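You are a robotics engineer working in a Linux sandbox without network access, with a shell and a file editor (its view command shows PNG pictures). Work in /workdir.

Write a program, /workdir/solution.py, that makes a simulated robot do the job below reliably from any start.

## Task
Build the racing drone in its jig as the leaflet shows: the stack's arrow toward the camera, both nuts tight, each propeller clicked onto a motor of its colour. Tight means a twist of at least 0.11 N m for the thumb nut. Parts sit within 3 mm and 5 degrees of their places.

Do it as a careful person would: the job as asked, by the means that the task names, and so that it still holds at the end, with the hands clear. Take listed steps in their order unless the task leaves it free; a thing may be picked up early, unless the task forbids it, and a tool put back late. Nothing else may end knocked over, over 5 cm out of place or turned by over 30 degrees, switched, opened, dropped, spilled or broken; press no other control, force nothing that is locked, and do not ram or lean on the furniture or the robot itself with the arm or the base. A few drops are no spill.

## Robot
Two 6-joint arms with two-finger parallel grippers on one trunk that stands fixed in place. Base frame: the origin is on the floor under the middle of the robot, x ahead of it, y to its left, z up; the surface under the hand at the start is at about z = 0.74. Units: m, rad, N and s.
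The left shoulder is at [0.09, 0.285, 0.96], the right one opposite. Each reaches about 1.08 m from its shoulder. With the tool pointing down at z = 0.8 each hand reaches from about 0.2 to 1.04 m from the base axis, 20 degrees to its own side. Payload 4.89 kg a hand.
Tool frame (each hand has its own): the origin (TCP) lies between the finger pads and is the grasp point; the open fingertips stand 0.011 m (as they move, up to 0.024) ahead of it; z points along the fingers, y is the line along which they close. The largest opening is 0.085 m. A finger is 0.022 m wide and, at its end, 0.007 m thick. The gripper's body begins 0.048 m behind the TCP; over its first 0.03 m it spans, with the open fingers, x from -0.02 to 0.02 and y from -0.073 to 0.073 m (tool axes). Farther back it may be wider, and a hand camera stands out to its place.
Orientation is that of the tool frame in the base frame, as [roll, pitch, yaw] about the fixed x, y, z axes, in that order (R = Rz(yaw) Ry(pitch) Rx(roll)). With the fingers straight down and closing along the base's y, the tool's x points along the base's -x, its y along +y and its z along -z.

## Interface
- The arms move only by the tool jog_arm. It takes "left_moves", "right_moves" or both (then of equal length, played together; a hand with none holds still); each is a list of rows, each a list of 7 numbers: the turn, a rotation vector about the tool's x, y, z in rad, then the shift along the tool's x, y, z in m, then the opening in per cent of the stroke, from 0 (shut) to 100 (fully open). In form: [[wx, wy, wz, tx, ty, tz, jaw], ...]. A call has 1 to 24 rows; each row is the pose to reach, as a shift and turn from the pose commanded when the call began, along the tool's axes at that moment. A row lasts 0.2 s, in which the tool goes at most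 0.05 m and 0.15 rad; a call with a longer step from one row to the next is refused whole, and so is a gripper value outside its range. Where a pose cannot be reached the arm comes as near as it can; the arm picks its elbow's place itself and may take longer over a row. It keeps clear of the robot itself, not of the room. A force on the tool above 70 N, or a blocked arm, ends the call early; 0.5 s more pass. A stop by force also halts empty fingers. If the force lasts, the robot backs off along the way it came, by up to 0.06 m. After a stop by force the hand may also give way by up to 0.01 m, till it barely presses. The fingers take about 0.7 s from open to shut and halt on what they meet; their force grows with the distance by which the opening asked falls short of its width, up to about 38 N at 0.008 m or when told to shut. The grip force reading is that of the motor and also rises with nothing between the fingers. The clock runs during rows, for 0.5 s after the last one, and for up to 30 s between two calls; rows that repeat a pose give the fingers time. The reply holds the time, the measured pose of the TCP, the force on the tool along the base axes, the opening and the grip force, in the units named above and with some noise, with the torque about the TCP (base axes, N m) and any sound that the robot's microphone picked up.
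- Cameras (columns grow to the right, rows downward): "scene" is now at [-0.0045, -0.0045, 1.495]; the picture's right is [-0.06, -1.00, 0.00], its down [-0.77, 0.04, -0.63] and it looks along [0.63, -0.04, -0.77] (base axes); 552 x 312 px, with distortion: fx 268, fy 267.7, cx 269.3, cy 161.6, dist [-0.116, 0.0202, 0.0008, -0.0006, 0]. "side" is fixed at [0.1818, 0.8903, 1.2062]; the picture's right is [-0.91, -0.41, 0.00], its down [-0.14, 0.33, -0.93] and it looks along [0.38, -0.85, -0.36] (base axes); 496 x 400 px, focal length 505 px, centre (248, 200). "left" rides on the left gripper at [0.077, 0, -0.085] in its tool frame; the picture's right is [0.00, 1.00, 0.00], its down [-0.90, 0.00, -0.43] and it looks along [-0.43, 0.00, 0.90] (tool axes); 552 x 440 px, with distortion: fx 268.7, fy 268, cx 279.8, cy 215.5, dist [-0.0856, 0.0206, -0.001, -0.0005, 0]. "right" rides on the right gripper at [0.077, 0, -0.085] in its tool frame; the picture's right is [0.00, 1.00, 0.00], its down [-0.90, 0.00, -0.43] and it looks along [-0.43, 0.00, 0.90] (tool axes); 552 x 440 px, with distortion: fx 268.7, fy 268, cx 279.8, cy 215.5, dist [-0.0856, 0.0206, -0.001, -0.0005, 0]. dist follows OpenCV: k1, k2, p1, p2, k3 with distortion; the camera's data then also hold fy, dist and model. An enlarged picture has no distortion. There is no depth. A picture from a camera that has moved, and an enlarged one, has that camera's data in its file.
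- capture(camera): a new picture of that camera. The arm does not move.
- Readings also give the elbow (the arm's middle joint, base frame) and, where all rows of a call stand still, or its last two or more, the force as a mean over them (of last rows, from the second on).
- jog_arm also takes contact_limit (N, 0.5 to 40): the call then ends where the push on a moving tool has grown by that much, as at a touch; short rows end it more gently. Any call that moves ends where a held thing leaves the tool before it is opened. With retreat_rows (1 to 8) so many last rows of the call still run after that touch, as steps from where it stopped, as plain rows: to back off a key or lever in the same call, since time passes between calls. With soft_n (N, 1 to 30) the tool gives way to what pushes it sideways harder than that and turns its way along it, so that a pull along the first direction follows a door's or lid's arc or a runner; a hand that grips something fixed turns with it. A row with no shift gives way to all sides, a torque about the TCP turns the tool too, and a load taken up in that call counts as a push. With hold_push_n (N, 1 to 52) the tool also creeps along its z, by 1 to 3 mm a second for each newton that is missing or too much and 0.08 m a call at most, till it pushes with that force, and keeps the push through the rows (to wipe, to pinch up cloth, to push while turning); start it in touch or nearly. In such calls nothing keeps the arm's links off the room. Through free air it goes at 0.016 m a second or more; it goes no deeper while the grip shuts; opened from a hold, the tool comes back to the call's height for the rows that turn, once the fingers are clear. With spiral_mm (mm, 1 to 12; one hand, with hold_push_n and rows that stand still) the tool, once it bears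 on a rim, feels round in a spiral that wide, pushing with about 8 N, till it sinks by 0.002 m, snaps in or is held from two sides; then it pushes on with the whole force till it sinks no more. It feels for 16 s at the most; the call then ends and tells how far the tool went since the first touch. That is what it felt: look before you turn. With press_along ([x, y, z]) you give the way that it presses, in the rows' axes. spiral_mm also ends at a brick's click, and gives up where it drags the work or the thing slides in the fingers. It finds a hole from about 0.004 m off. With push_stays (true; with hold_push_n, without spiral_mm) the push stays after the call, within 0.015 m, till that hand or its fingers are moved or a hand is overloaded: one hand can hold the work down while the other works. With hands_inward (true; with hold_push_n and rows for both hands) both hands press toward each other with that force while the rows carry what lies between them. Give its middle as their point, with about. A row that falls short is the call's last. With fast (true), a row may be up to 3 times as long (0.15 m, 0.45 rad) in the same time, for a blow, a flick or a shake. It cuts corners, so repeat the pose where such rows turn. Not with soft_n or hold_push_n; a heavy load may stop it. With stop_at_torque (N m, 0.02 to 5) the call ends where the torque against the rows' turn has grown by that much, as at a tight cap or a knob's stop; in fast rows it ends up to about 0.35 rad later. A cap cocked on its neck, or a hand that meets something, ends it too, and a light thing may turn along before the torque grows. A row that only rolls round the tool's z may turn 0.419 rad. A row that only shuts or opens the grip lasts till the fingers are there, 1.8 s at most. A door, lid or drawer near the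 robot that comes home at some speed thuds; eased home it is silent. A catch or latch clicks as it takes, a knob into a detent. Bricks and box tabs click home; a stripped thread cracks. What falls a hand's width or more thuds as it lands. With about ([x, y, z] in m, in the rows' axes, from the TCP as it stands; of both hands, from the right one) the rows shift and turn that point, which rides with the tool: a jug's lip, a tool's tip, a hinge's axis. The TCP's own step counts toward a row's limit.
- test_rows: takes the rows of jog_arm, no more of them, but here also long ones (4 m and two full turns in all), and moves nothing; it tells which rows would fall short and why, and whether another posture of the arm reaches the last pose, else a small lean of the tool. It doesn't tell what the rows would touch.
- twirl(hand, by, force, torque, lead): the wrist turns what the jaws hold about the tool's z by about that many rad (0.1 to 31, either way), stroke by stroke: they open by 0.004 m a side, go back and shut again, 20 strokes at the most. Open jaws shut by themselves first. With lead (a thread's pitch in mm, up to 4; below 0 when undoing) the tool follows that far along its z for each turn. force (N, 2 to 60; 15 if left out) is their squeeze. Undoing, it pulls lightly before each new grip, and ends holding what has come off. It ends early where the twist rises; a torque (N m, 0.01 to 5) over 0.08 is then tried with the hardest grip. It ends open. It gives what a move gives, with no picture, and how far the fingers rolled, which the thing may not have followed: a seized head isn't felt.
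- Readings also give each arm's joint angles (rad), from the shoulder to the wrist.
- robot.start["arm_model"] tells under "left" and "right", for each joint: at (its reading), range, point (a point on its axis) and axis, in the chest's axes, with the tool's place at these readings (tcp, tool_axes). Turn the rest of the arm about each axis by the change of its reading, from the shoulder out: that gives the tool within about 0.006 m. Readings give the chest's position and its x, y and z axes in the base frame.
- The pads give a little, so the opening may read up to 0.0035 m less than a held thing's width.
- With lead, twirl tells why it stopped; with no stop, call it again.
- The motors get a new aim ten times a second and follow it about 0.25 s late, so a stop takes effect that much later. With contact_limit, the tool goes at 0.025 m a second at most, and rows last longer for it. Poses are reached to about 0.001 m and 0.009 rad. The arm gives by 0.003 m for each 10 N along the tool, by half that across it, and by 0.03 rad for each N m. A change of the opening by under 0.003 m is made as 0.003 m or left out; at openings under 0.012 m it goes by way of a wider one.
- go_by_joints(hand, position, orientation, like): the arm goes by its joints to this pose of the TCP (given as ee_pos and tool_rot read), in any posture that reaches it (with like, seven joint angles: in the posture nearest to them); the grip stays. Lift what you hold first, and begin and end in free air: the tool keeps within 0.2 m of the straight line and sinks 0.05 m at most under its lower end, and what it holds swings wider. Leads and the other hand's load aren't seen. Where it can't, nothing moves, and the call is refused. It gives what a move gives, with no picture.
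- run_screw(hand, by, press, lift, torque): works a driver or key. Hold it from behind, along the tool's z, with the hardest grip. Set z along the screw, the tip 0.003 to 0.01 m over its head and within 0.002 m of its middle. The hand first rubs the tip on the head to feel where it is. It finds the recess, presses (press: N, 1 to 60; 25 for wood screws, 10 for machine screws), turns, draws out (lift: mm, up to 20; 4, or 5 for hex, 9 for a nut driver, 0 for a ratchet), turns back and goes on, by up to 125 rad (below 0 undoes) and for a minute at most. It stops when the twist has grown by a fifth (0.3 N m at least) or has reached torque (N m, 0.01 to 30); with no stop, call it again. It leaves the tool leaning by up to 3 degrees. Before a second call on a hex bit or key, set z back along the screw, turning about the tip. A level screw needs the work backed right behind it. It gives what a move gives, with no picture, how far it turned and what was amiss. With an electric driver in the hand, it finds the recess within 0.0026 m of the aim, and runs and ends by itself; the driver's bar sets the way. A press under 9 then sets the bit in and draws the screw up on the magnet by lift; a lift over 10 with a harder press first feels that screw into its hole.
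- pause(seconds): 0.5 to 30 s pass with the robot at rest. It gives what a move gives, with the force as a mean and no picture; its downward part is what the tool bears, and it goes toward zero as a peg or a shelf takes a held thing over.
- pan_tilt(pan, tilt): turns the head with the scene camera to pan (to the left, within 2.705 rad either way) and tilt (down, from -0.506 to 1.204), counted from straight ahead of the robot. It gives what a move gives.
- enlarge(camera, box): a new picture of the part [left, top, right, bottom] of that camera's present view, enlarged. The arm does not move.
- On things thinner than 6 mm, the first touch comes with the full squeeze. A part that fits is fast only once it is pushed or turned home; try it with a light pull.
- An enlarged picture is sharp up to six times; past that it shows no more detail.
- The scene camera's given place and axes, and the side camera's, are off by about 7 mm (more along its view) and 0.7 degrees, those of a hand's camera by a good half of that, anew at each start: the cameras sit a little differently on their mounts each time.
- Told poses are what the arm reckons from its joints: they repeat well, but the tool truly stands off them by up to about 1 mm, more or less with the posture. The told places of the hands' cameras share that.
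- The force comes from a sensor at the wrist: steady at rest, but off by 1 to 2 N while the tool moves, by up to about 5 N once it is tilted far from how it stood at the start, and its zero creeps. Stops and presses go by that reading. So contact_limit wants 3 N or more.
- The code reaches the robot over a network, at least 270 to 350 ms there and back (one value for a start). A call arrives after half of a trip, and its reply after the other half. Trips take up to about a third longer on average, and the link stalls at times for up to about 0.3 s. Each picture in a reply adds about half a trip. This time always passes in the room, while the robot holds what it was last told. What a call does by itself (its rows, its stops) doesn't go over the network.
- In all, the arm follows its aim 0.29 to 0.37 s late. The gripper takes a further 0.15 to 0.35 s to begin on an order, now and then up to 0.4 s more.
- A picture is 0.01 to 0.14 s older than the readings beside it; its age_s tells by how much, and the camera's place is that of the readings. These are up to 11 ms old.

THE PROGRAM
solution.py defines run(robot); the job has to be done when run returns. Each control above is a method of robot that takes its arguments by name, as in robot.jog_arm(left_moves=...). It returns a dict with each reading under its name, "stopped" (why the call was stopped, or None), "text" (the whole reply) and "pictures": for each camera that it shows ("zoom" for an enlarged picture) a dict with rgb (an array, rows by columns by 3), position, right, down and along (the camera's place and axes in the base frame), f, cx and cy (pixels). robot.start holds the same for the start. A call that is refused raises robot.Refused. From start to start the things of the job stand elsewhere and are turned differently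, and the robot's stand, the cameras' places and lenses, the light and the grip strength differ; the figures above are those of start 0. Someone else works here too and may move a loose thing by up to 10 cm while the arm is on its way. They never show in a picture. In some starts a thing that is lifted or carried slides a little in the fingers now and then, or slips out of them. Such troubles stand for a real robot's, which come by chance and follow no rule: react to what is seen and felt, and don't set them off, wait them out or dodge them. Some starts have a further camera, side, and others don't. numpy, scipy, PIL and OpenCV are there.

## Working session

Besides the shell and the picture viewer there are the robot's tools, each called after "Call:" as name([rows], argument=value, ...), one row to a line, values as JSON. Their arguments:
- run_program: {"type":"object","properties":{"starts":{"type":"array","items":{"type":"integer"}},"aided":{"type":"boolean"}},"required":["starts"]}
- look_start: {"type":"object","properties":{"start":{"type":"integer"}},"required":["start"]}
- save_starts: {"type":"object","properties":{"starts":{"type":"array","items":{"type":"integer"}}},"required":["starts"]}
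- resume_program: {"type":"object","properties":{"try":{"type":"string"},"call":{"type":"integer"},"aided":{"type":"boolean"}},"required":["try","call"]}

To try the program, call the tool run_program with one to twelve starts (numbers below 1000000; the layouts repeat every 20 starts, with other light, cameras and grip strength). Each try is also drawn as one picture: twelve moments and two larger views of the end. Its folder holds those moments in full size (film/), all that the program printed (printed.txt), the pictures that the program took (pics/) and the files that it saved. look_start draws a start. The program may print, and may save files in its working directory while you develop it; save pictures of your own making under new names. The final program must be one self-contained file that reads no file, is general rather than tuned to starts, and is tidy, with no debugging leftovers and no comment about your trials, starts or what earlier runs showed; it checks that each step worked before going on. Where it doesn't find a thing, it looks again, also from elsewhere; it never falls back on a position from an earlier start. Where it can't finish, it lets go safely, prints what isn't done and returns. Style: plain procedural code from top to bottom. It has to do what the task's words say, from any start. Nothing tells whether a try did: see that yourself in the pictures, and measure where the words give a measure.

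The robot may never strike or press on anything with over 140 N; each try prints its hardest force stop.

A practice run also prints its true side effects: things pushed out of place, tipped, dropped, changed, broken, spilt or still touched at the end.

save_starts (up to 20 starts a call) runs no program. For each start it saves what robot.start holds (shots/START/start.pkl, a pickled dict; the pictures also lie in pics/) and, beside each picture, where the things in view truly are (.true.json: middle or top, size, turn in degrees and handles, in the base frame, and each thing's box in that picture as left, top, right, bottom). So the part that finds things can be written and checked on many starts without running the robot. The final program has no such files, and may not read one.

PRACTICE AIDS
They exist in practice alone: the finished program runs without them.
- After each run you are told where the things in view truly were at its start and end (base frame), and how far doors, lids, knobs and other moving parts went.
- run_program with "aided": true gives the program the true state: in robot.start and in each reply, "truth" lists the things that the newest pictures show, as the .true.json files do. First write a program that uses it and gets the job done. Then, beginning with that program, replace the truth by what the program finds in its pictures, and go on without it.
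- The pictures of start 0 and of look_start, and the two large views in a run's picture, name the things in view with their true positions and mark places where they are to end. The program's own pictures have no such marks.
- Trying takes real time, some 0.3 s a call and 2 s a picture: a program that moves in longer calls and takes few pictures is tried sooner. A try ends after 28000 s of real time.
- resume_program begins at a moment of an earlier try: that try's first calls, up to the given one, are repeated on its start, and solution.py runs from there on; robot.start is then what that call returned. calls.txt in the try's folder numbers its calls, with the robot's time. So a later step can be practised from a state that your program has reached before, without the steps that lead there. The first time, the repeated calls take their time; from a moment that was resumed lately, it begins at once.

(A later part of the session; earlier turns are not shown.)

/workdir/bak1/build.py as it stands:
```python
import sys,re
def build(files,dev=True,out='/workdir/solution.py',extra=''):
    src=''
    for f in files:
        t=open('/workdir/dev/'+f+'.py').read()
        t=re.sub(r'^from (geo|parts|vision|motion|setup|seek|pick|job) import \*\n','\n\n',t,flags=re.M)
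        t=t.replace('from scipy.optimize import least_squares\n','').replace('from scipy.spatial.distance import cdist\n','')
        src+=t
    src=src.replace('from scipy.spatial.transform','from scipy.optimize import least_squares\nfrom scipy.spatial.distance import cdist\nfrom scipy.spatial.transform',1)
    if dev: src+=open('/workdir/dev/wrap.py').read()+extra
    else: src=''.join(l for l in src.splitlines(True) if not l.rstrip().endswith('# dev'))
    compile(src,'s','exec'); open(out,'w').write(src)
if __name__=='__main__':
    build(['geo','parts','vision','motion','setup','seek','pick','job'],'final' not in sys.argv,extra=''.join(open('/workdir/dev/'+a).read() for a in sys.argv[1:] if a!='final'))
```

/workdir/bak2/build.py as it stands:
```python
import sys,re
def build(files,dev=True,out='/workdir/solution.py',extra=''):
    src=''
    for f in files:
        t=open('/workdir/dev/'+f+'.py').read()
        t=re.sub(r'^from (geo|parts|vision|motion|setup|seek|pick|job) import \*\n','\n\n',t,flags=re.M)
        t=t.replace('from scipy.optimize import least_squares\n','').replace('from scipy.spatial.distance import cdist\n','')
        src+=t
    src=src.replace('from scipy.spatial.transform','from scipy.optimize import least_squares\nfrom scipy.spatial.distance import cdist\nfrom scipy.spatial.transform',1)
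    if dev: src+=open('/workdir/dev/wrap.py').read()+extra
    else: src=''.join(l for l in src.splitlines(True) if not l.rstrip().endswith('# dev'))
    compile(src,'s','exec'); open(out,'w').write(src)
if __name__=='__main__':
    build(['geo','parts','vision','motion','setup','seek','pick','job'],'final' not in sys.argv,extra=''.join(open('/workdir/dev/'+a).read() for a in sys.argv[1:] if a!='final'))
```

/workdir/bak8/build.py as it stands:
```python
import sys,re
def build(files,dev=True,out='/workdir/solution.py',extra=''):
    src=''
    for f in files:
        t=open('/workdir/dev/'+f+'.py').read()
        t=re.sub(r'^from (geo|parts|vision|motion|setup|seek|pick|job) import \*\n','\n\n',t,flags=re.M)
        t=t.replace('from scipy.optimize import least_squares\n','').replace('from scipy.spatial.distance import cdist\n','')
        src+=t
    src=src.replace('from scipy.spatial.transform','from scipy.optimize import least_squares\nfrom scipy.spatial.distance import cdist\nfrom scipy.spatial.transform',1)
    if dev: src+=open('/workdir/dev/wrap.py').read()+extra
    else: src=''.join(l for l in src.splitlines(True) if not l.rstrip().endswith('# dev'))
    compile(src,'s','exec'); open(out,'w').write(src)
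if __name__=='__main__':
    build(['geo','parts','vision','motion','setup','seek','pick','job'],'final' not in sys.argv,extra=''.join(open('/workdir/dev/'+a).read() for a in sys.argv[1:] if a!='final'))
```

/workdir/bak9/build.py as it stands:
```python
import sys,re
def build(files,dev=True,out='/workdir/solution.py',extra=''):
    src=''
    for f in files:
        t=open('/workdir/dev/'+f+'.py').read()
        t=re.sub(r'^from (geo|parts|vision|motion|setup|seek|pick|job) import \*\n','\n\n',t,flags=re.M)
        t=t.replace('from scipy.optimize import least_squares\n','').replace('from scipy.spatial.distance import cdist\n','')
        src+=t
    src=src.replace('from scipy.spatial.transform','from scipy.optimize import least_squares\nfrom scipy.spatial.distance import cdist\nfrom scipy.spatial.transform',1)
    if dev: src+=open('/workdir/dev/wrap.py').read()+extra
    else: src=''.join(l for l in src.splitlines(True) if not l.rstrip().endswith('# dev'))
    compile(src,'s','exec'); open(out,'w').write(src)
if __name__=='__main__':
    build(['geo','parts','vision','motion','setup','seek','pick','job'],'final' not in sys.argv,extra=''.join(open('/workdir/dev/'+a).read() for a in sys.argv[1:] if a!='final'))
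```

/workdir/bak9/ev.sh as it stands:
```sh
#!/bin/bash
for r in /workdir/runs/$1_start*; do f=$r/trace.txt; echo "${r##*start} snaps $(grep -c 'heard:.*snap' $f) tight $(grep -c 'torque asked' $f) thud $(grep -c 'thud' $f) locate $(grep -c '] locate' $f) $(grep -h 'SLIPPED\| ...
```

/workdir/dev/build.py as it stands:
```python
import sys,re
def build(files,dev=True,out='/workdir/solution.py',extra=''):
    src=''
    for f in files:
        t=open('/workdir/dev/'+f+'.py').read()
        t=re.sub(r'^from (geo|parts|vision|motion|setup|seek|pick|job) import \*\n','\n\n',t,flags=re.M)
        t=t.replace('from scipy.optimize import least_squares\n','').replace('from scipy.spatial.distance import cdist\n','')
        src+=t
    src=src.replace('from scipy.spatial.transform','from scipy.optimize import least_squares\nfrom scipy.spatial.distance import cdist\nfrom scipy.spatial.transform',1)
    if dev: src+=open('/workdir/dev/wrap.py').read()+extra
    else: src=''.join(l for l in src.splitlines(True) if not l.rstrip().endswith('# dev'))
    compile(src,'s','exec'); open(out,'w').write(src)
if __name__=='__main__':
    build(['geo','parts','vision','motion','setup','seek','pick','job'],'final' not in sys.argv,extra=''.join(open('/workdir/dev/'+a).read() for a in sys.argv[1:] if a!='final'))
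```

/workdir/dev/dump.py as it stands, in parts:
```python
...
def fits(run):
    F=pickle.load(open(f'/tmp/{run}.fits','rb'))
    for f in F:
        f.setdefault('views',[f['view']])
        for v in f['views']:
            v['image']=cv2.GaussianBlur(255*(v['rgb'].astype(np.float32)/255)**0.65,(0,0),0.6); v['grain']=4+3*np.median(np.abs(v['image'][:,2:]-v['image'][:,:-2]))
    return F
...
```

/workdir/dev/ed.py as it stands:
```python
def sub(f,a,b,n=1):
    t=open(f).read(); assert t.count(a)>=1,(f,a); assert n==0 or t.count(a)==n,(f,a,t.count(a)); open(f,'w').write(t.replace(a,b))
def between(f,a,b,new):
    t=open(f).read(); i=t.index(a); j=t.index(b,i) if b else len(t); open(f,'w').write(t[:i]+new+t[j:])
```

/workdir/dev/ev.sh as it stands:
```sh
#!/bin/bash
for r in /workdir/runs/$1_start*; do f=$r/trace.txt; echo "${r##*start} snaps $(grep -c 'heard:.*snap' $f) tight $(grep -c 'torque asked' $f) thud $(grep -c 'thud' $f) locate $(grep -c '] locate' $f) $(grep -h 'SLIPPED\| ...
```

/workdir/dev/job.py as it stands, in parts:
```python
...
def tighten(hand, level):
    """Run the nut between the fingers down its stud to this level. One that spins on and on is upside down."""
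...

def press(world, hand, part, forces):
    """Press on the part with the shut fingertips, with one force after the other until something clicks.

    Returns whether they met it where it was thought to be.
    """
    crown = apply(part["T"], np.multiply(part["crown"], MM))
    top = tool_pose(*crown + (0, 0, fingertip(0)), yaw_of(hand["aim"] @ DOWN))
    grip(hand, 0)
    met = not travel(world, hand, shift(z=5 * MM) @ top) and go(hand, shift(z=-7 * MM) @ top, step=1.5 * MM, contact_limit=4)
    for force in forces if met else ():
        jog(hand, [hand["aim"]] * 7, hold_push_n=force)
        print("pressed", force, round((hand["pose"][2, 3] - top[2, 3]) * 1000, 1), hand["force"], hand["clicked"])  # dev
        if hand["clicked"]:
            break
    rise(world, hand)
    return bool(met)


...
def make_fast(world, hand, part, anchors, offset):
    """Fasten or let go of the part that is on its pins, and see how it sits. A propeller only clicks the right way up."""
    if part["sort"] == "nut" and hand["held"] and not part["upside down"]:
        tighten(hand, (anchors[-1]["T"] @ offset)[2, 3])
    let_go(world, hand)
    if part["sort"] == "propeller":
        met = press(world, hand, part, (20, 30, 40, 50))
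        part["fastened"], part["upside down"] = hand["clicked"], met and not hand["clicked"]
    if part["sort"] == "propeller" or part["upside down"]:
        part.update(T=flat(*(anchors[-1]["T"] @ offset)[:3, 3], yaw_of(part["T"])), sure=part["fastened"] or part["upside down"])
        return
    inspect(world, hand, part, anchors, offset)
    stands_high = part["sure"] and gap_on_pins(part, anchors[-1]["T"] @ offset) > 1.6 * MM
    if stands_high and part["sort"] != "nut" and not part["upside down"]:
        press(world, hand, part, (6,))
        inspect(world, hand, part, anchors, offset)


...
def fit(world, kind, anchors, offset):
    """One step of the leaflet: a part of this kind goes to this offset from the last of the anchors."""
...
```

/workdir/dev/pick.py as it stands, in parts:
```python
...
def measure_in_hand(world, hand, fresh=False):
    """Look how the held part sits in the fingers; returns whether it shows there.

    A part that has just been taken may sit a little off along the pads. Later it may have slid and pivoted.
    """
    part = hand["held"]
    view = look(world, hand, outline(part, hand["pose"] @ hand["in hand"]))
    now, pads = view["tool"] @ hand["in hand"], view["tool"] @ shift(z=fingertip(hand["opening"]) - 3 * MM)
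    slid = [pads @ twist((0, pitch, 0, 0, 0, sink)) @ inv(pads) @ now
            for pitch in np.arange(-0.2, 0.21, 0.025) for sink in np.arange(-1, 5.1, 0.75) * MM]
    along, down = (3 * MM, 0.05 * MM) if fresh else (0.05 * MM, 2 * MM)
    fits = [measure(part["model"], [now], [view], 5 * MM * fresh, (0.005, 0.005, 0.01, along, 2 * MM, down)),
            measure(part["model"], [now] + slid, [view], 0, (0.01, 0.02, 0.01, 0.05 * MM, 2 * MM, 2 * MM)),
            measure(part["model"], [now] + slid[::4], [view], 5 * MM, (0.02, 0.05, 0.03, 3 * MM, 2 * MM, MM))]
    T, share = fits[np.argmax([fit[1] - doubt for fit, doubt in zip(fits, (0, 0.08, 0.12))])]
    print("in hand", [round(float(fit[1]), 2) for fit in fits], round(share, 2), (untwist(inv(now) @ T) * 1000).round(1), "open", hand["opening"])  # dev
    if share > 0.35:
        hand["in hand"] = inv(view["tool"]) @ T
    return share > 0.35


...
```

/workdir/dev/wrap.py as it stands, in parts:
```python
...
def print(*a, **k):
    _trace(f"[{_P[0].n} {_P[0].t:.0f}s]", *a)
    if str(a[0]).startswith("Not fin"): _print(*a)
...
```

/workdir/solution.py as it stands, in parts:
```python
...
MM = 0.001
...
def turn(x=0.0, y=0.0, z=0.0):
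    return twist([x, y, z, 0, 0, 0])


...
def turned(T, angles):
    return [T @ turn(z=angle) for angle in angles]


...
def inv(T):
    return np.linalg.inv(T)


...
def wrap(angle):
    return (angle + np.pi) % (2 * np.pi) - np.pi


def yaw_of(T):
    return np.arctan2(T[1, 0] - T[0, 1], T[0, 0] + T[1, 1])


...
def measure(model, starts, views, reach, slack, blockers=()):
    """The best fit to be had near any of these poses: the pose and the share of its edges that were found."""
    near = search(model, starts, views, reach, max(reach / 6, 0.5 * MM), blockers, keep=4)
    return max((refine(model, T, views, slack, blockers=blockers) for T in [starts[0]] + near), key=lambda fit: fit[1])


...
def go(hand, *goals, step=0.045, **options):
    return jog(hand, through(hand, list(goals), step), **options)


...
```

View /tmp/m4.png

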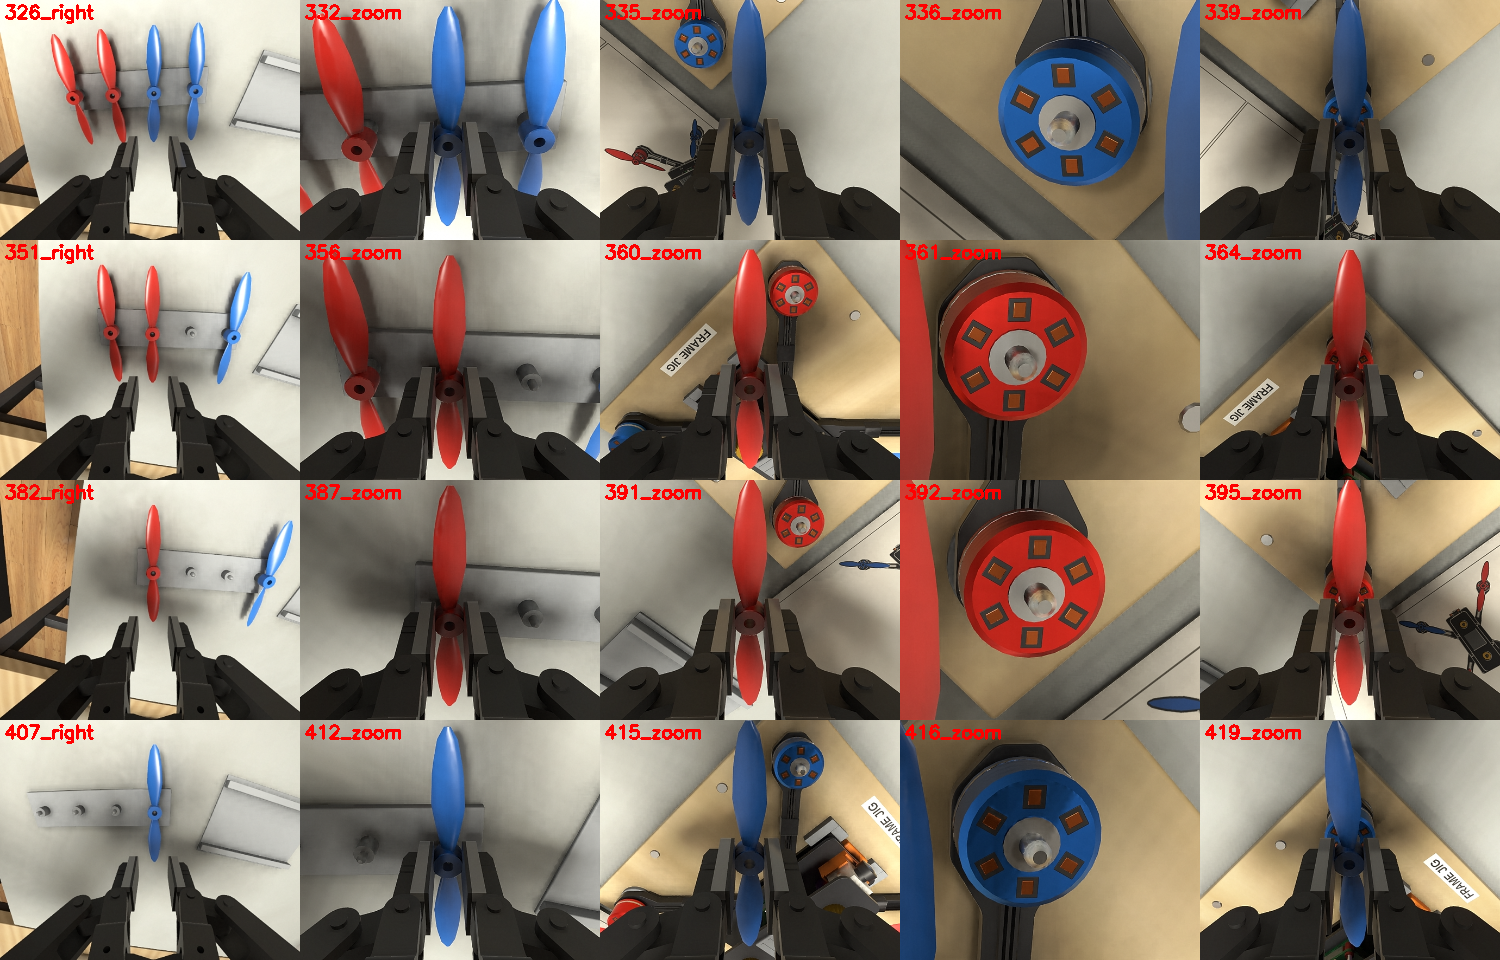

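```bash
cd /workdir; for r in runs/03[23]_* runs/016_* runs/013_*; do awk -v r=${r##*start} '/in hand/&&/open 0.01[01]/&&p{print r, $0} /take mid/{p=1} /take .*(arm|top|stack|camera|nut|prop)/{p=0}' $r/trace.txt; done | cut -c1-150 | head -70
```

```text
81 [157 344s] in hand [0.91, 0.52, 0.91] 0.91 [ 0.1  8.5  2.1 -1.8 -0.   0. ] open 0.0108
81 [160 352s] in hand [0.89, 0.88, 0.89] 0.89 [ 0.6  1.1 -0.1 -0.   0.   0.1] open 0.0108
81 [164 358s] in hand [0.88, 0.88, 0.88] 0.88 [-1.4 -0.6  0.2 -0.  -0.  -0. ] open 0.0108
82 [60 164s] in hand [0.84, 0.73, 0.84] 0.84 [ 0.7  4.1 -2.5  0.4  0.3  0. ] open 0.0109
82 [176 502s] in hand [0.86, 0.87, 0.86] 0.86 [ 1.1  2.5  6.9 -0.1 -0.1  0. ] open 0.0109
82 [179 510s] in hand [0.83, 0.83, 0.83] 0.83 [ 2.   0.9 -0.1 -0.   0.   0. ] open 0.0109
82 [183 516s] in hand [0.78, 0.79, 0.79] 0.78 [-1.9 -0.6  0.4  0.  -0.  -0.1] open 0.0109
88 [137 302s] in hand [0.75, 0.73, 0.78] 0.75 [ 0.9 -2.1 -8.5  0.2 -0.3  0. ] open 0.0108
88 [140 310s] in hand [0.78, 0.77, 0.76] 0.78 [-1.2  0.3  1.   0.   0.   0.1] open 0.0108
88 [144 316s] in hand [0.83, 0.84, 0.84] 0.83 [-1.3 -0.6 -0.2  0.   0.  -0. ] open 0.0108
90 [59 171s] in hand [0.81, 0.71, 0.82] 0.81 [-2.6  0.1 -8.5 -0.9  0.2 -0. ] open 0.0109
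90 [158 353s] in hand [0.8, 0.81, 0.8] 0.8 [-2.5 -4.3  1.6 -0.3  0.  -0.1] open 0.0109
90 [161 361s] in hand [0.78, 0.78, 0.78] 0.78 [ 1.7  2.1 -1.2  0.   0.  -0.4] open 0.0109
90 [165 367s] in hand [0.81, 0.81, 0.82] 0.81 [-1.3 -1.5  0.6  0.  -0.  -0.1] open 0.0109
90 [180 399s] in hand [0.51, 0.78, 0.77] 0.78 [ 4.  44.8 -9.4 -0.3  0.4  1.9] open 0.0109
90 [184 405s] in hand [0.81, 0.81, 0.81] 0.81 [-2.7 -0.5  0.8 -0.  -0.  -0. ] open 0.0109
101 [160 347s] in hand [0.89, 0.79, 0.9] 0.89 [-6.1  3.1  5.8 -0.5 -0.6 -0. ] open 0.0108
101 [163 354s] in hand [0.88, 0.88, 0.88] 0.88 [ 0.5  1.2 -0.5 -0.   0.  -0.1] open 0.0108
101 [167 359s] in hand [0.86, 0.86, 0.86] 0.86 [-0.2 -0.   0.4 -0.   0.  -0.1] open 0.0108
102 [58 166s] in hand [0.8, 0.86, 0.85] 0.8 [ 1.   3.6  8.  -0.1  0.2  0.1] open 0.0109
102 [162 378s] in hand [0.84, 0.84, 0.85] 0.84 [ 1.1 -0.8  2.   0.5  0.4  0.1] open 0.0109
102 [165 386s] in hand [0.82, 0.81, 0.8] 0.82 [-1.1  1.6  0.4 -0.1  0.   0.4] open 0.0109
102 [169 392s] in hand [0.8, 0.8, 0.79] 0.8 [-1.3 -0.5  0.3 -0.  -0.  -0.1] open 0.0109
93 [36 145s] in hand [0.9, 0.89, 0.9] 0.9 [ 4.3 -1.1  6.6 -0.   0.2  0. ] open 0.0109
93 [158 361s] in hand [0.89, 0.89, 0.89] 0.89 [ 0.8  3.3  6.5 -0.2  0.2 -0.1] open 0.0109
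93 [161 367s] in hand [0.88, 0.88, 0.88] 0.88 [ 0.7  1.3 -0.1 -0.  -0.  -0.2] open 0.0109
93 [165 373s] in hand [0.87, 0.88, 0.87] 0.87 [-0.7 -0.2  0.2  0.  -0.  -0.1] open 0.0109
94 [154 343s] in hand [0.76, 0.86, 0.86] 0.86 [ 3.6 -1.  -9.   0.3  0.5 -0.6] open 0.0109
94 [158 355s] in hand [0.87, 0.88, 0.88] 0.87 [ 0.5  0.6 -0.2  0.   0.   0. ] open 0.0109
94 [162 361s] in hand [0.83, 0.83, 0.84] 0.83 [-2.1 -0.2 -0.   0.  -0.  -0.1] open 0.0109
95 [146 339s] in hand [0.89, 0.88, 0.89] 0.89 [-3.1 -1.8  6.3 -0.5 -0.2  0. ] open 0.0108
95 [149 347s] in hand [0.83, 0.84, 0.84] 0.83 [ 3.6 -0.4 -0.  -0.   0.  -0.1] open 0.0108
95 [153 352s] in hand [0.84, 0.85, 0.84] 0.84 [-1.4 -0.4  0.1 -0.  -0.   0. ] open 0.0108
41 [143 302s] in hand [0.85, 0.88, 0.86] 0.85 [ 2.4  0.8  0.1 -0.3  0.4 -0. ] open 0.0108
41 [146 309s] in hand [0.83, 0.84, 0.86] 0.83 [-0.5  0.4 -0.2 -0.  -0.  -0. ] open 0.0108
41 [150 315s] in hand [0.84, 0.88, 0.85] 0.84 [-2.1  0.   0.1 -0.  -0.  -0. ] open 0.0108
50 [59 144s] in hand [0.85, 0.51, 0.86] 0.85 [ 1.   4.3  0.9 -1.6  0.1  0. ] open 0.0109
50 [156 329s] in hand [0.85, 0.81, 0.81] 0.85 [-1.5  0.6  2.2 -0.1  0.2 -0. ] open 0.0109
50 [159 336s] in hand [0.8, 0.81, 0.81] 0.8 [ 1.8  0.2 -0.7 -0.   0.  -0.2] open 0.0109
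50 [163 342s] in hand [0.8, 0.79, 0.79] 0.8 [-1.3 -0.7  0.5 -0.  -0.  -0.1] open 0.0109
1 [159 321s] in hand [0.9, 0.9, 0.9] 0.9 [ 5.1 -0.2 -0.7 -0.3  0.2  0. ] open 0.0108
1 [162 329s] in hand [0.86, 0.85, 0.85] 0.86 [ 0.2  0.2 -0.6 -0.  -0.   0. ] open 0.0108
1 [166 334s] in hand [0.86, 0.86, 0.86] 0.86 [-2.4 -0.3  0.4 -0.   0.  -0.1] open 0.0108
13 [35 102s] in hand [0.65, 0.7, 0.72] 0.65 [ 0.9  4.8  0.1 -0.6  0.5  0. ] open 0.0106
13 [161 328s] in hand [0.82, 0.77, 0.83] 0.82 [ 0.3  1.4  5.4  0.6 -0.   0. ] open 0.0106
13 [164 334s] in hand [0.84, 0.84, 0.84] 0.84 [ 0.8  0.8  0.9 -0.   0.   0.2] open 0.0106
13 [168 340s] in hand [0.86, 0.87, 0.87] 0.86 [-0.5 -0.9  0.2  0.  -0.  -0.1] open 0.0106
15 [147 287s] in hand [0.87, 0.88, 0.89] 0.87 [ -1.   -4.  -13.7   0.1   0.4  -0.1] open 0.0109
15 [150 295s] in hand [0.78, 0.79, 0.79] 0.78 [ 2.   0.9  0.6 -0.   0.  -0.6] open 0.0109
15 [154 300s] in hand [0.83, 0.83, 0.83] 0.83 [-0.5  1.7 -0.4 -0.   0.   0. ] open 0.0109
2 [59 135s] in hand [0.85, 0.78, 0.85] 0.85 [-3.4 -3.   0.  -0.4  0.1 -0.1] open 0.0109
2 [166 344s] in hand [0.91, 0.9, 0.9] 0.91 [-2.2 -0.5 -7.5 -0.2  0.4 -0. ] open 0.0109
2 [169 353s] in hand [0.84, 0.83, 0.84] 0.84 [ 2.4  2.1 -0.3 -0.   0.1 -0.2] open 0.0109
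2 [173 358s] in hand [0.86, 0.87, 0.87] 0.86 [-1.3 -0.7  0.3  0.  -0.  -0.1] open 0.0109
8 [57 143s] in hand [0.85, 0.81, 0.85] 0.85 [ 2.5 -2.3 -1.5  0.3 -0.2  0. ] open 0.0108
8 [153 327s] in hand [0.92, 0.9, 0.9] 0.92 [ 0.1  0.1 -6.8  0.4  0.6  0. ] open 0.0108
8 [156 336s] in hand [0.89, 0.89, 0.89] 0.89 [-2.4 -1.8  0.3  0.   0.  -0. ] open 0.0108
8 [160 342s] in hand [0.91, 0.91, 0.88] 0.91 [ 1.6  2.  -0.4 -0.   0.   0.1] open 0.0108
```

```bash
cd /workdir/dev; python3 - <<'EOF'
from ed import *
sub('pick.py','''    T, share = fits[np.argmax([fit[1] - doubt for fit, doubt in zip(fits, (0, 0.08, 0.12))])]
''','''    if part["sort"] == "propeller":
        rolled = turned(now, np.arange(-0.39, 0.4, 0.015))
        fits.append(measure(part["model"], [now] + rolled, [view], 0, (0.005, 0.005, 0.02, 0.5 * MM, 2 * MM, 2 * MM)))
    T, share = fits[np.argmax([fit[1] - doubt for fit, doubt in zip(fits, (0, 0.08, 0.12, 0.08))])]
''')
sub('pick.py','''    A part that has just been taken may sit a little off along the pads. Later it may have slid and pivoted.
''','''    A part that has just been taken may sit a little off along the pads. Later it may have slid and pivoted,
    and a propeller may have rolled about its round hub.
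''')
sub('job.py','''def press(world, hand, part, forces):''','''def straighten(world, hand, seat):
    """Turn the held propeller on its shaft if its blades don't lie along the arm."""
    if measure_in_hand(world, hand):
        now = hand["pose"] @ hand["in hand"]
        askew = wrap(2 * (yaw_of(seat) - yaw_of(now))) / 2
        print("askew", round(askew, 3))  # dev
        if abs(askew) > 0.03:
            go(hand, now @ turn(z=askew) @ inv(now) @ hand["aim"], step=2 * MM)


def press(world, hand, part, forces):''')
sub('job.py','''        tighten(hand, (anchors[-1]["T"] @ offset)[2, 3])
''','''        tighten(hand, (anchors[-1]["T"] @ offset)[2, 3])
    if part["sort"] == "propeller" and hand["held"]:
        straighten(world, hand, anchors[-1]["T"] @ offset)
''')
EOF
python3 t9.py 3 0 2>&1 | tail -5; python3 build.py; grep -c "" ../solution.py
```

```text
0 blu:l0 red:l0 blu:l1 red:l0 mid:r0g4 sta:l0 cam:l0 top:r0 nut:r0 nut:l0 blu:r0 red:r0 red:r0 blu:r0 cpu 31 sim 433 205 worst 5 ('go_and_watch', None)
2094
```

```bash
cd /workdir/dev; cat > x_askew.py <<'EOF'

_line_up = line_up
_seen = []
def line_up(world, hand, seat):
    if hand["held"]["sort"] == "propeller":
        _seen.append(1)
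        if len(_seen) == 3:
            print("TEST: lining up askew")
            seat = seat @ turn(z=0.16)
    return _line_up(world, hand, seat)
EOF
python3 build.py x_askew.py; tail -12 ../solution.py
```

```text
        _pickle.dump(_LOG, open("log.pkl", "wb"))
        _print("real", round(_time.time() - t), "cpu", round(_time.process_time()), "sim", _P[0].t, "calls", _P[0].n)

_line_up = line_up
_seen = []
def line_up(world, hand, seat):
    if hand["held"]["sort"] == "propeller":
        _seen.append(1)
        if len(_seen) == 3:
            print("TEST: lining up askew")
            seat = seat @ turn(z=0.16)
    return _line_up(world, hand, seat)
```

Call:
run_program(starts=[104,105,112])

```text
start 104: the program ran to its end; ended at 1310 s after 446 calls; force stops 0; side effects: none; picture: runs/035_start104/film.png
truly, at the start (base frame, m): red motor arm middle [0.464, 0.213, 0.756], turned -101.0 degrees; blue motor arm middle [0.538, 0.381, 0.756], turned -104.0 degrees; red motor arm middle [0.599, 0.176, 0.756], turned -38.0 degrees; blue motor arm middle [0.745, 0.354, 0.756], turned -179.0 degrees; mid plate middle [0.631, -0.291, 0.766], turned 151.0 degrees; top plate middle [0.704, -0.335, 0.754], turned 151.0 degrees; flight stack middle [0.406, 0.374, 0.746], turned 13.0 degrees; flight camera middle [0.346, 0.091, 0.751], turned -179.0 degrees; red racing propeller middle [0.366, -0.256, 0.761], turned 76.0 degrees; blue racing propeller middle [0.45, -0.283, 0.761], turned 69.0 degrees; red racing propeller middle [0.408, -0.269, 0.761], turned 74.0 degrees; blue racing propeller middle [0.492, -0.296, 0.761], turned 72.0 degrees; thumb nut middle [0.335, -0.027, 0.746], turned -55.0 degrees; thumb nut middle [0.528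, -0.364, 0.746], turned 144.0 degrees; plate rest middle [0.663, -0.312, 0.746], turned -119.0 degrees; bottom plate middle [0.522, -0.035, 0.776], turned -90.0 degrees
truly, at the end (base frame, m): red motor arm middle [0.473, 0.019, 0.771], turned 136.0 degrees; blue motor arm middle [0.473, -0.089, 0.771], turned -135.0 degrees; red motor arm middle [0.582, -0.088, 0.771], turned -44.0 degrees; blue motor arm middle [0.581, 0.02, 0.771], turned 46.0 degrees; mid plate middle [0.524, -0.035, 0.775], turned -90.0 degrees; top plate middle [0.527, -0.035, 0.792], turned 90.0 degrees; flight stack middle [0.527, -0.035, 0.77], turned -90.0 degrees; flight camera middle [0.463, -0.035, 0.775], turned -90.0 degrees; red racing propeller middle [0.436, 0.055, 0.785], turned -44.0 degrees; blue racing propeller middle [0.616, 0.057, 0.785], turned 46.0 degrees; red racing propeller middle [0.619, -0.124, 0.785], turned -44.0 degrees; blue racing propeller middle [0.437, -0.125, 0.785], turned 46.0 degrees; thumb nut middle [0.567, -0.035, 0.798], turned -9.0 degrees; thumb nut middle [0.487, -0.035, 0.798], turned 84.0 degrees; shirt tub middle [0.482, -0.815, 0.782], turned -180.0 degrees; propeller stand middle [0.429, -0.276, 0.751], turned -108.0 degrees
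real 3221 cpu 409 sim 1310.1 calls 446

start 105: the program ran to its end; ended at 1213 s after 419 calls; force stops 0; side effects: none; picture: runs/035_start105/film.png
truly, at the start (base frame, m): red motor arm middle [0.544, 0.3, 0.756], turned 162.0 degrees; blue motor arm middle [0.392, 0.153, 0.756], turned 90.0 degrees; red motor arm middle [0.351, 0.316, 0.756], turned -167.0 degrees; blue motor arm middle [0.447, 0.161, 0.756], turned 96.0 degrees; mid plate middle [0.579, -0.368, 0.766], turned -180.0 degrees; top plate middle [0.664, -0.371, 0.754], turned -180.0 degrees; flight stack middle [0.321, 0.164, 0.746], turned -90.0 degrees; flight camera middle [0.551, 0.15, 0.751], turned -93.0 degrees; red racing propeller middle [0.347, -0.412, 0.761], turned 109.0 degrees; blue racing propeller middle [0.432, -0.39, 0.761], turned 102.0 degrees; red racing propeller middle [0.39, -0.401, 0.761], turned 107.0 degrees; blue racing propeller middle [0.475, -0.379, 0.761], turned 105.0 degrees; thumb nut middle [0.471, 0.059, 0.746], turned -59.0 degrees; thumb nut middle [0.569, -0.263, 0.746], turned 85.0 degrees; plate rest middle [0.617, -0.371, 0.746], turned -90.0 degrees; racing drone leaflet middle [0.712, -0.04, 0.873], turned -91.0 degrees
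truly, at the end (base frame, m): red motor arm middle [0.531, -0.139, 0.771], turned -45.0 degrees; blue motor arm middle [0.422, -0.139, 0.771], turned -136.0 degrees; red motor arm middle [0.422, -0.032, 0.772], turned 136.0 degrees; blue motor arm middle [0.53, -0.031, 0.772], turned 45.0 degrees; mid plate middle [0.473, -0.085, 0.775], turned -90.0 degrees; top plate middle [0.476, -0.085, 0.792], turned -90.0 degrees; flight stack middle [0.477, -0.085, 0.77], turned -90.0 degrees; flight camera middle [0.412, -0.085, 0.775], turned -90.0 degrees; red racing propeller middle [0.567, -0.175, 0.785], turned 135.0 degrees; blue racing propeller middle [0.567, 0.006, 0.785], turned -136.0 degrees; red racing propeller middle [0.385, 0.004, 0.785], turned 136.0 degrees; blue racing propeller middle [0.385, -0.175, 0.785], turned -136.0 degrees; thumb nut middle [0.517, -0.085, 0.798], turned -77.0 degrees; thumb nut middle [0.437, -0.085, 0.798], turned 28.0 degrees; propeller stand middle [0.41, -0.396, 0.751], turned -75.0 degrees; shirt tub middle [0.432, -0.865, 0.782], turned -180.0 degrees
real 2913 cpu 222 sim 1212.4 calls 419

start 112: the program ran to its end; ended at 1144 s after 401 calls; force stops 0; side effects: none; picture: runs/035_start112/film.png
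truly, at the start (base frame, m): red motor arm middle [0.344, 0.063, 0.756], turned 80.0 degrees; blue motor arm middle [0.357, 0.257, 0.756], turned -64.0 degrees; red motor arm middle [0.53, 0.126, 0.756], turned 87.0 degrees; blue motor arm middle [0.644, 0.253, 0.756], turned -158.0 degrees; mid plate middle [0.524, -0.323, 0.763], turned -173.0 degrees; top plate middle [0.636, -0.358, 0.754], turned -160.0 degrees; flight stack middle [0.611, 0.131, 0.746], turned -49.0 degrees; flight camera middle [0.615, 0.062, 0.751], turned -119.0 degrees; red racing propeller middle [0.315, -0.354, 0.761], turned 125.0 degrees; blue racing propeller middle [0.39, -0.308, 0.761], turned 118.0 degrees; red racing propeller middle [0.352, -0.331, 0.761], turned 123.0 degrees; blue racing propeller middle [0.428, -0.285, 0.761], turned 121.0 degrees; thumb nut middle [0.413, 0.12, 0.746], turned 171.0 degrees; thumb nut middle [0.349, 0.159, 0.746], turned -134.0 degrees; bottom plate middle [0.472, -0.085, 0.776], turned -90.0 degrees; plate rest middle [0.592, -0.374, 0.746], turned -70.0 degrees
truly, at the end (base frame, m): red motor arm middle [0.423, -0.031, 0.771], turned 136.0 degrees; blue motor arm middle [0.423, -0.138, 0.771], turned -136.0 degrees; red motor arm middle [0.531, -0.139, 0.771], turned -46.0 degrees; blue motor arm middle [0.531, -0.03, 0.771], turned 46.0 degrees; mid plate middle [0.474, -0.085, 0.775], turned -90.0 degrees; top plate middle [0.477, -0.085, 0.792], turned -90.0 degrees; flight stack middle [0.477, -0.085, 0.77], turned -91.0 degrees; flight camera middle [0.413, -0.085, 0.775], turned -91.0 degrees; red racing propeller middle [0.567, -0.176, 0.785], turned 135.0 degrees; blue racing propeller middle [0.567, 0.007, 0.785], turned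 -135.0 degrees; red racing propeller middle [0.386, 0.004, 0.785], turned 136.0 degrees; blue racing propeller middle [0.386, -0.174, 0.785], turned -137.0 degrees; thumb nut middle [0.517, -0.085, 0.798], turned 136.0 degrees; thumb nut middle [0.437, -0.085, 0.798], turned 143.0 degrees; shirt tub middle [0.432, -0.865, 0.782], turned -180.0 degrees; plate rest middle [0.592, -0.374, 0.746], turned -70.0 degrees
real 2824 cpu 203 sim 1143.9 calls 401
```

```bash
cd /workdir; dev/ev.sh 035; for s in 104 105 112; do echo == $s; awk '/take .*propeller/{p=1} p&&/askew|TEST|pressed|in hand/{print}' runs/035_start$s/trace.txt | grep -v "in hand .*\[ *-\?[0-9.]* \+-\?[0-9.]* \+-\?[0-9]\.[0-9]* " | cut -c1-150; done; grep -h "lowered\|wiggled\|pressed\|seated" runs/035_start105/trace.txt | cut -c1-150
```

```text
104 snaps 4 tight 2 thud 0 locate 5 [228] SLIPPED top plate;[298] The fingers missed the nut.;
105 snaps 4 tight 2 thud 0 locate 3 [210] SLIPPED top plate;[224] SLIPPED top plate;
112 snaps 4 tight 2 thud 0 locate 1 
== 104
[351 1138s] askew -0.001
[357 1150s] pressed 20 -0.6 [-2.6 -2.5 20.3] False
[358 1152s] pressed 30 -1.4 [-4.9 -4.  29.7] True
[381 1192s] askew -0.0
[387 1205s] pressed 20 -2.8 [-3.9 -3.8 21.6] True
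[400 1226s] TEST: lining up askew
[407 1239s] askew -0.163
[414 1254s] pressed 20 -0.9 [-4.9 -2.9 20.5] False
[415 1256s] pressed 30 -1.9 [-6.5 -3.8 29.8] True
[435 1288s] askew -0.006
[441 1300s] pressed 20 -1.8 [-3.4 -5.2 19.4] True
== 105
[328 1048s] askew -0.005
[334 1060s] pressed 20 -1.5 [-3.2 -0.4 21.3] True
[353 1093s] askew 0.0
[359 1106s] pressed 20 -1.3 [-3.9 -3.3 21. ] True
[372 1126s] TEST: lining up askew
[379 1139s] askew -0.157
[386 1153s] pressed 20 -1.1 [-4.5 -1.2 20.4] True
[408 1190s] askew -0.0
[414 1203s] pressed 20 -1.8 [-3.8 -1.5 20.4] True
== 112
[309 978s] askew -0.004
[315 992s] pressed 20 -1.4 [-4.2 -3.6 20.7] True
[337 1028s] askew 0.003
[343 1042s] pressed 20 -1.7 [-3.4 -4.8 19.6] True
[356 1062s] TEST: lining up askew
[362 1073s] askew -0.156
[369 1088s] pressed 20 -0.9 [-6.  -2.3 21.5] True
[390 1122s] askew -0.006
[396 1134s] pressed 20 -1.9 [-4.1 -2.6 19.6] True
[41 148s] lowered to 0.2 [-0.1 -0.4  2.9] open 0.012
[47 155s] seated? blue arm 0.76 [[-0.0, -0.2, -1.2], [-0.1, -0.1, -1.1]] [ 0.002 -0.005 -0.007]
[67 200s] lowered to 0.6 [-0.2  0.6  3.1] open 0.012
[73 207s] seated? red arm 0.84 [[0.2, 0.2, 0.8], [0.3, 0.2, 0.7]] [0.005 0.006 0.003]
[92 244s] lowered to 0.3 [-0.2 -0.2  1.2] open 0.012
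[98 250s] seated? blue arm 0.81 [[0.4, 0.3, -1.0], [0.4, 0.3, -0.9]] [-0.007 -0.006 -0.002]
[116 289s] lowered to 0.3 [-0.3  0.3  1.1] open 0.012
[122 296s] seated? red arm 0.87 [[-0.1, 0.1, 0.3], [-0.1, 0.1, 0.3]] [0.007 0.002 0.002]
[143 366s] lowered to 0.6 [0.  0.  1.8] open 0.058
[149 373s] seated? mid plate 0.81 [[-0.1, -0.1, -0.0], [-0.1, -0.1, -0.0]] [-0.002  0.     0.001]
[168 415s] lowered to 0.0 [ 0.4 -0.1  1.6] open 0.0388
[174 422s] seated? stack 0.96 [[0.1, -0.4, 0.0], [0.1, -0.4, 0.2]] [-0.002 -0.009 -0.001]
[193 456s] lowered to -0.1 [ 0.1 -0.6  2.4] open 0.022
[199 463s] seated? camera 0.96 [[-0.1, -0.0, 0.3], [0.0, -0.1, 0.2]] [-0.003  0.002 -0.004]
[245 575s] lowered to 0.4 [-0.5 -0.4  2.9] open 0.044
[251 582s] seated? top plate 0.88 [[-0.6, 0.3, 0.5], [-0.6, 0.6, 0.2]] [-0.006  0.003  0.005]
[267 613s] lowered to 5.0 [0.7 0.3 1.4] open 0.0164
[278 798s] seated? nut 0.84 [[-0.0, 0.0, 0.7]] [-0.002  0.016  0.025]
[295 836s] lowered to 4.9 [0.  0.3 0.5] open 0.018
[306 1006s] seated? nut 0.8 [[-0.4, -0.1, 0.4]] [-0.023 -0.008  0.025]
[327 1048s] lowered to 0.8 [0.2 0.5 1. ] open 0.0149
[334 1060s] pressed 20 -1.5 [-3.2 -0.4 21.3] True
[352 1093s] lowered to 0.9 [ 0.5 -0.2  3.2] open 0.0149
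[359 1106s] pressed 20 -1.3 [-3.9 -3.3 21. ] True
[378 1139s] lowered to 0.6 [ 0.7 -0.1  1.2] open 0.0149
[386 1153s] pressed 20 -1.1 [-4.5 -1.2 20.4] True
[404 1184s] lowered to 6.0 [1.1 0.7 0.6] open 0.0149
[405 1186s] wiggled [ 0.3847 -0.1746  0.8096] [1.2 0.2 0. ]
[407 1190s] lowered to 1.5 [ 0.6 -0.2  1.3] open 0.0149
[414 1203s] pressed 20 -1.8 [-3.8 -1.5 20.4] True
```

```bash
cd /workdir/dev; python3 build.py final; cd ..; grep -n "# dev\|TEST\|_line_up\|pickle\|open(" solution.py; awk 'length>130' solution.py | wc -l; md5sum solution.py; cp solution.py /workdir/final_candidate.py; rm -rf bak10; cp -r dev bak10; tail -32 solution.py
```

```text
0
7fad894e196cce9044dd021e8ee03c37  solution.py
        try:
            fit(world, arm["kind"].replace("arm", "propeller"), [arm], shift(128 * MM, 0, 25.1 * MM))
        except OutOfReach:
            if turn_number >= len(arms):
                raise
            motors.append(arm)


def stand_clear(world, hand):
    """Lay down what the hand still holds, and move it away from the work."""
    try:
        if hand["held"]:
            put_aside(world, hand)
        let_go(world, hand)
        park(world, hand)
    except (Unfinished, hand["robot"].Refused) as reason:
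        print(f"The {hand['name']} hand could not be moved clear: {reason}.")


def run(robot):
    world = {"hands": {name: new_hand(robot, name) for name in ("left", "right")}, "parts": [], "stands": [], "bumps": 0}
    try:
        find_bench(world, robot)
        survey(world)
        build(world)
        print("The drone is built.")
    except (Unfinished, robot.Refused) as reason:
        undone = [part["kind"] for part in world["parts"] if not part["placed"]] or ["all parts"]
        print(f"Not finished: {reason}. Still to fit: {', '.join(undone)}.")
    if "leaflet" in world:
        for hand in world["hands"].values():
            stand_clear(world, hand)
```

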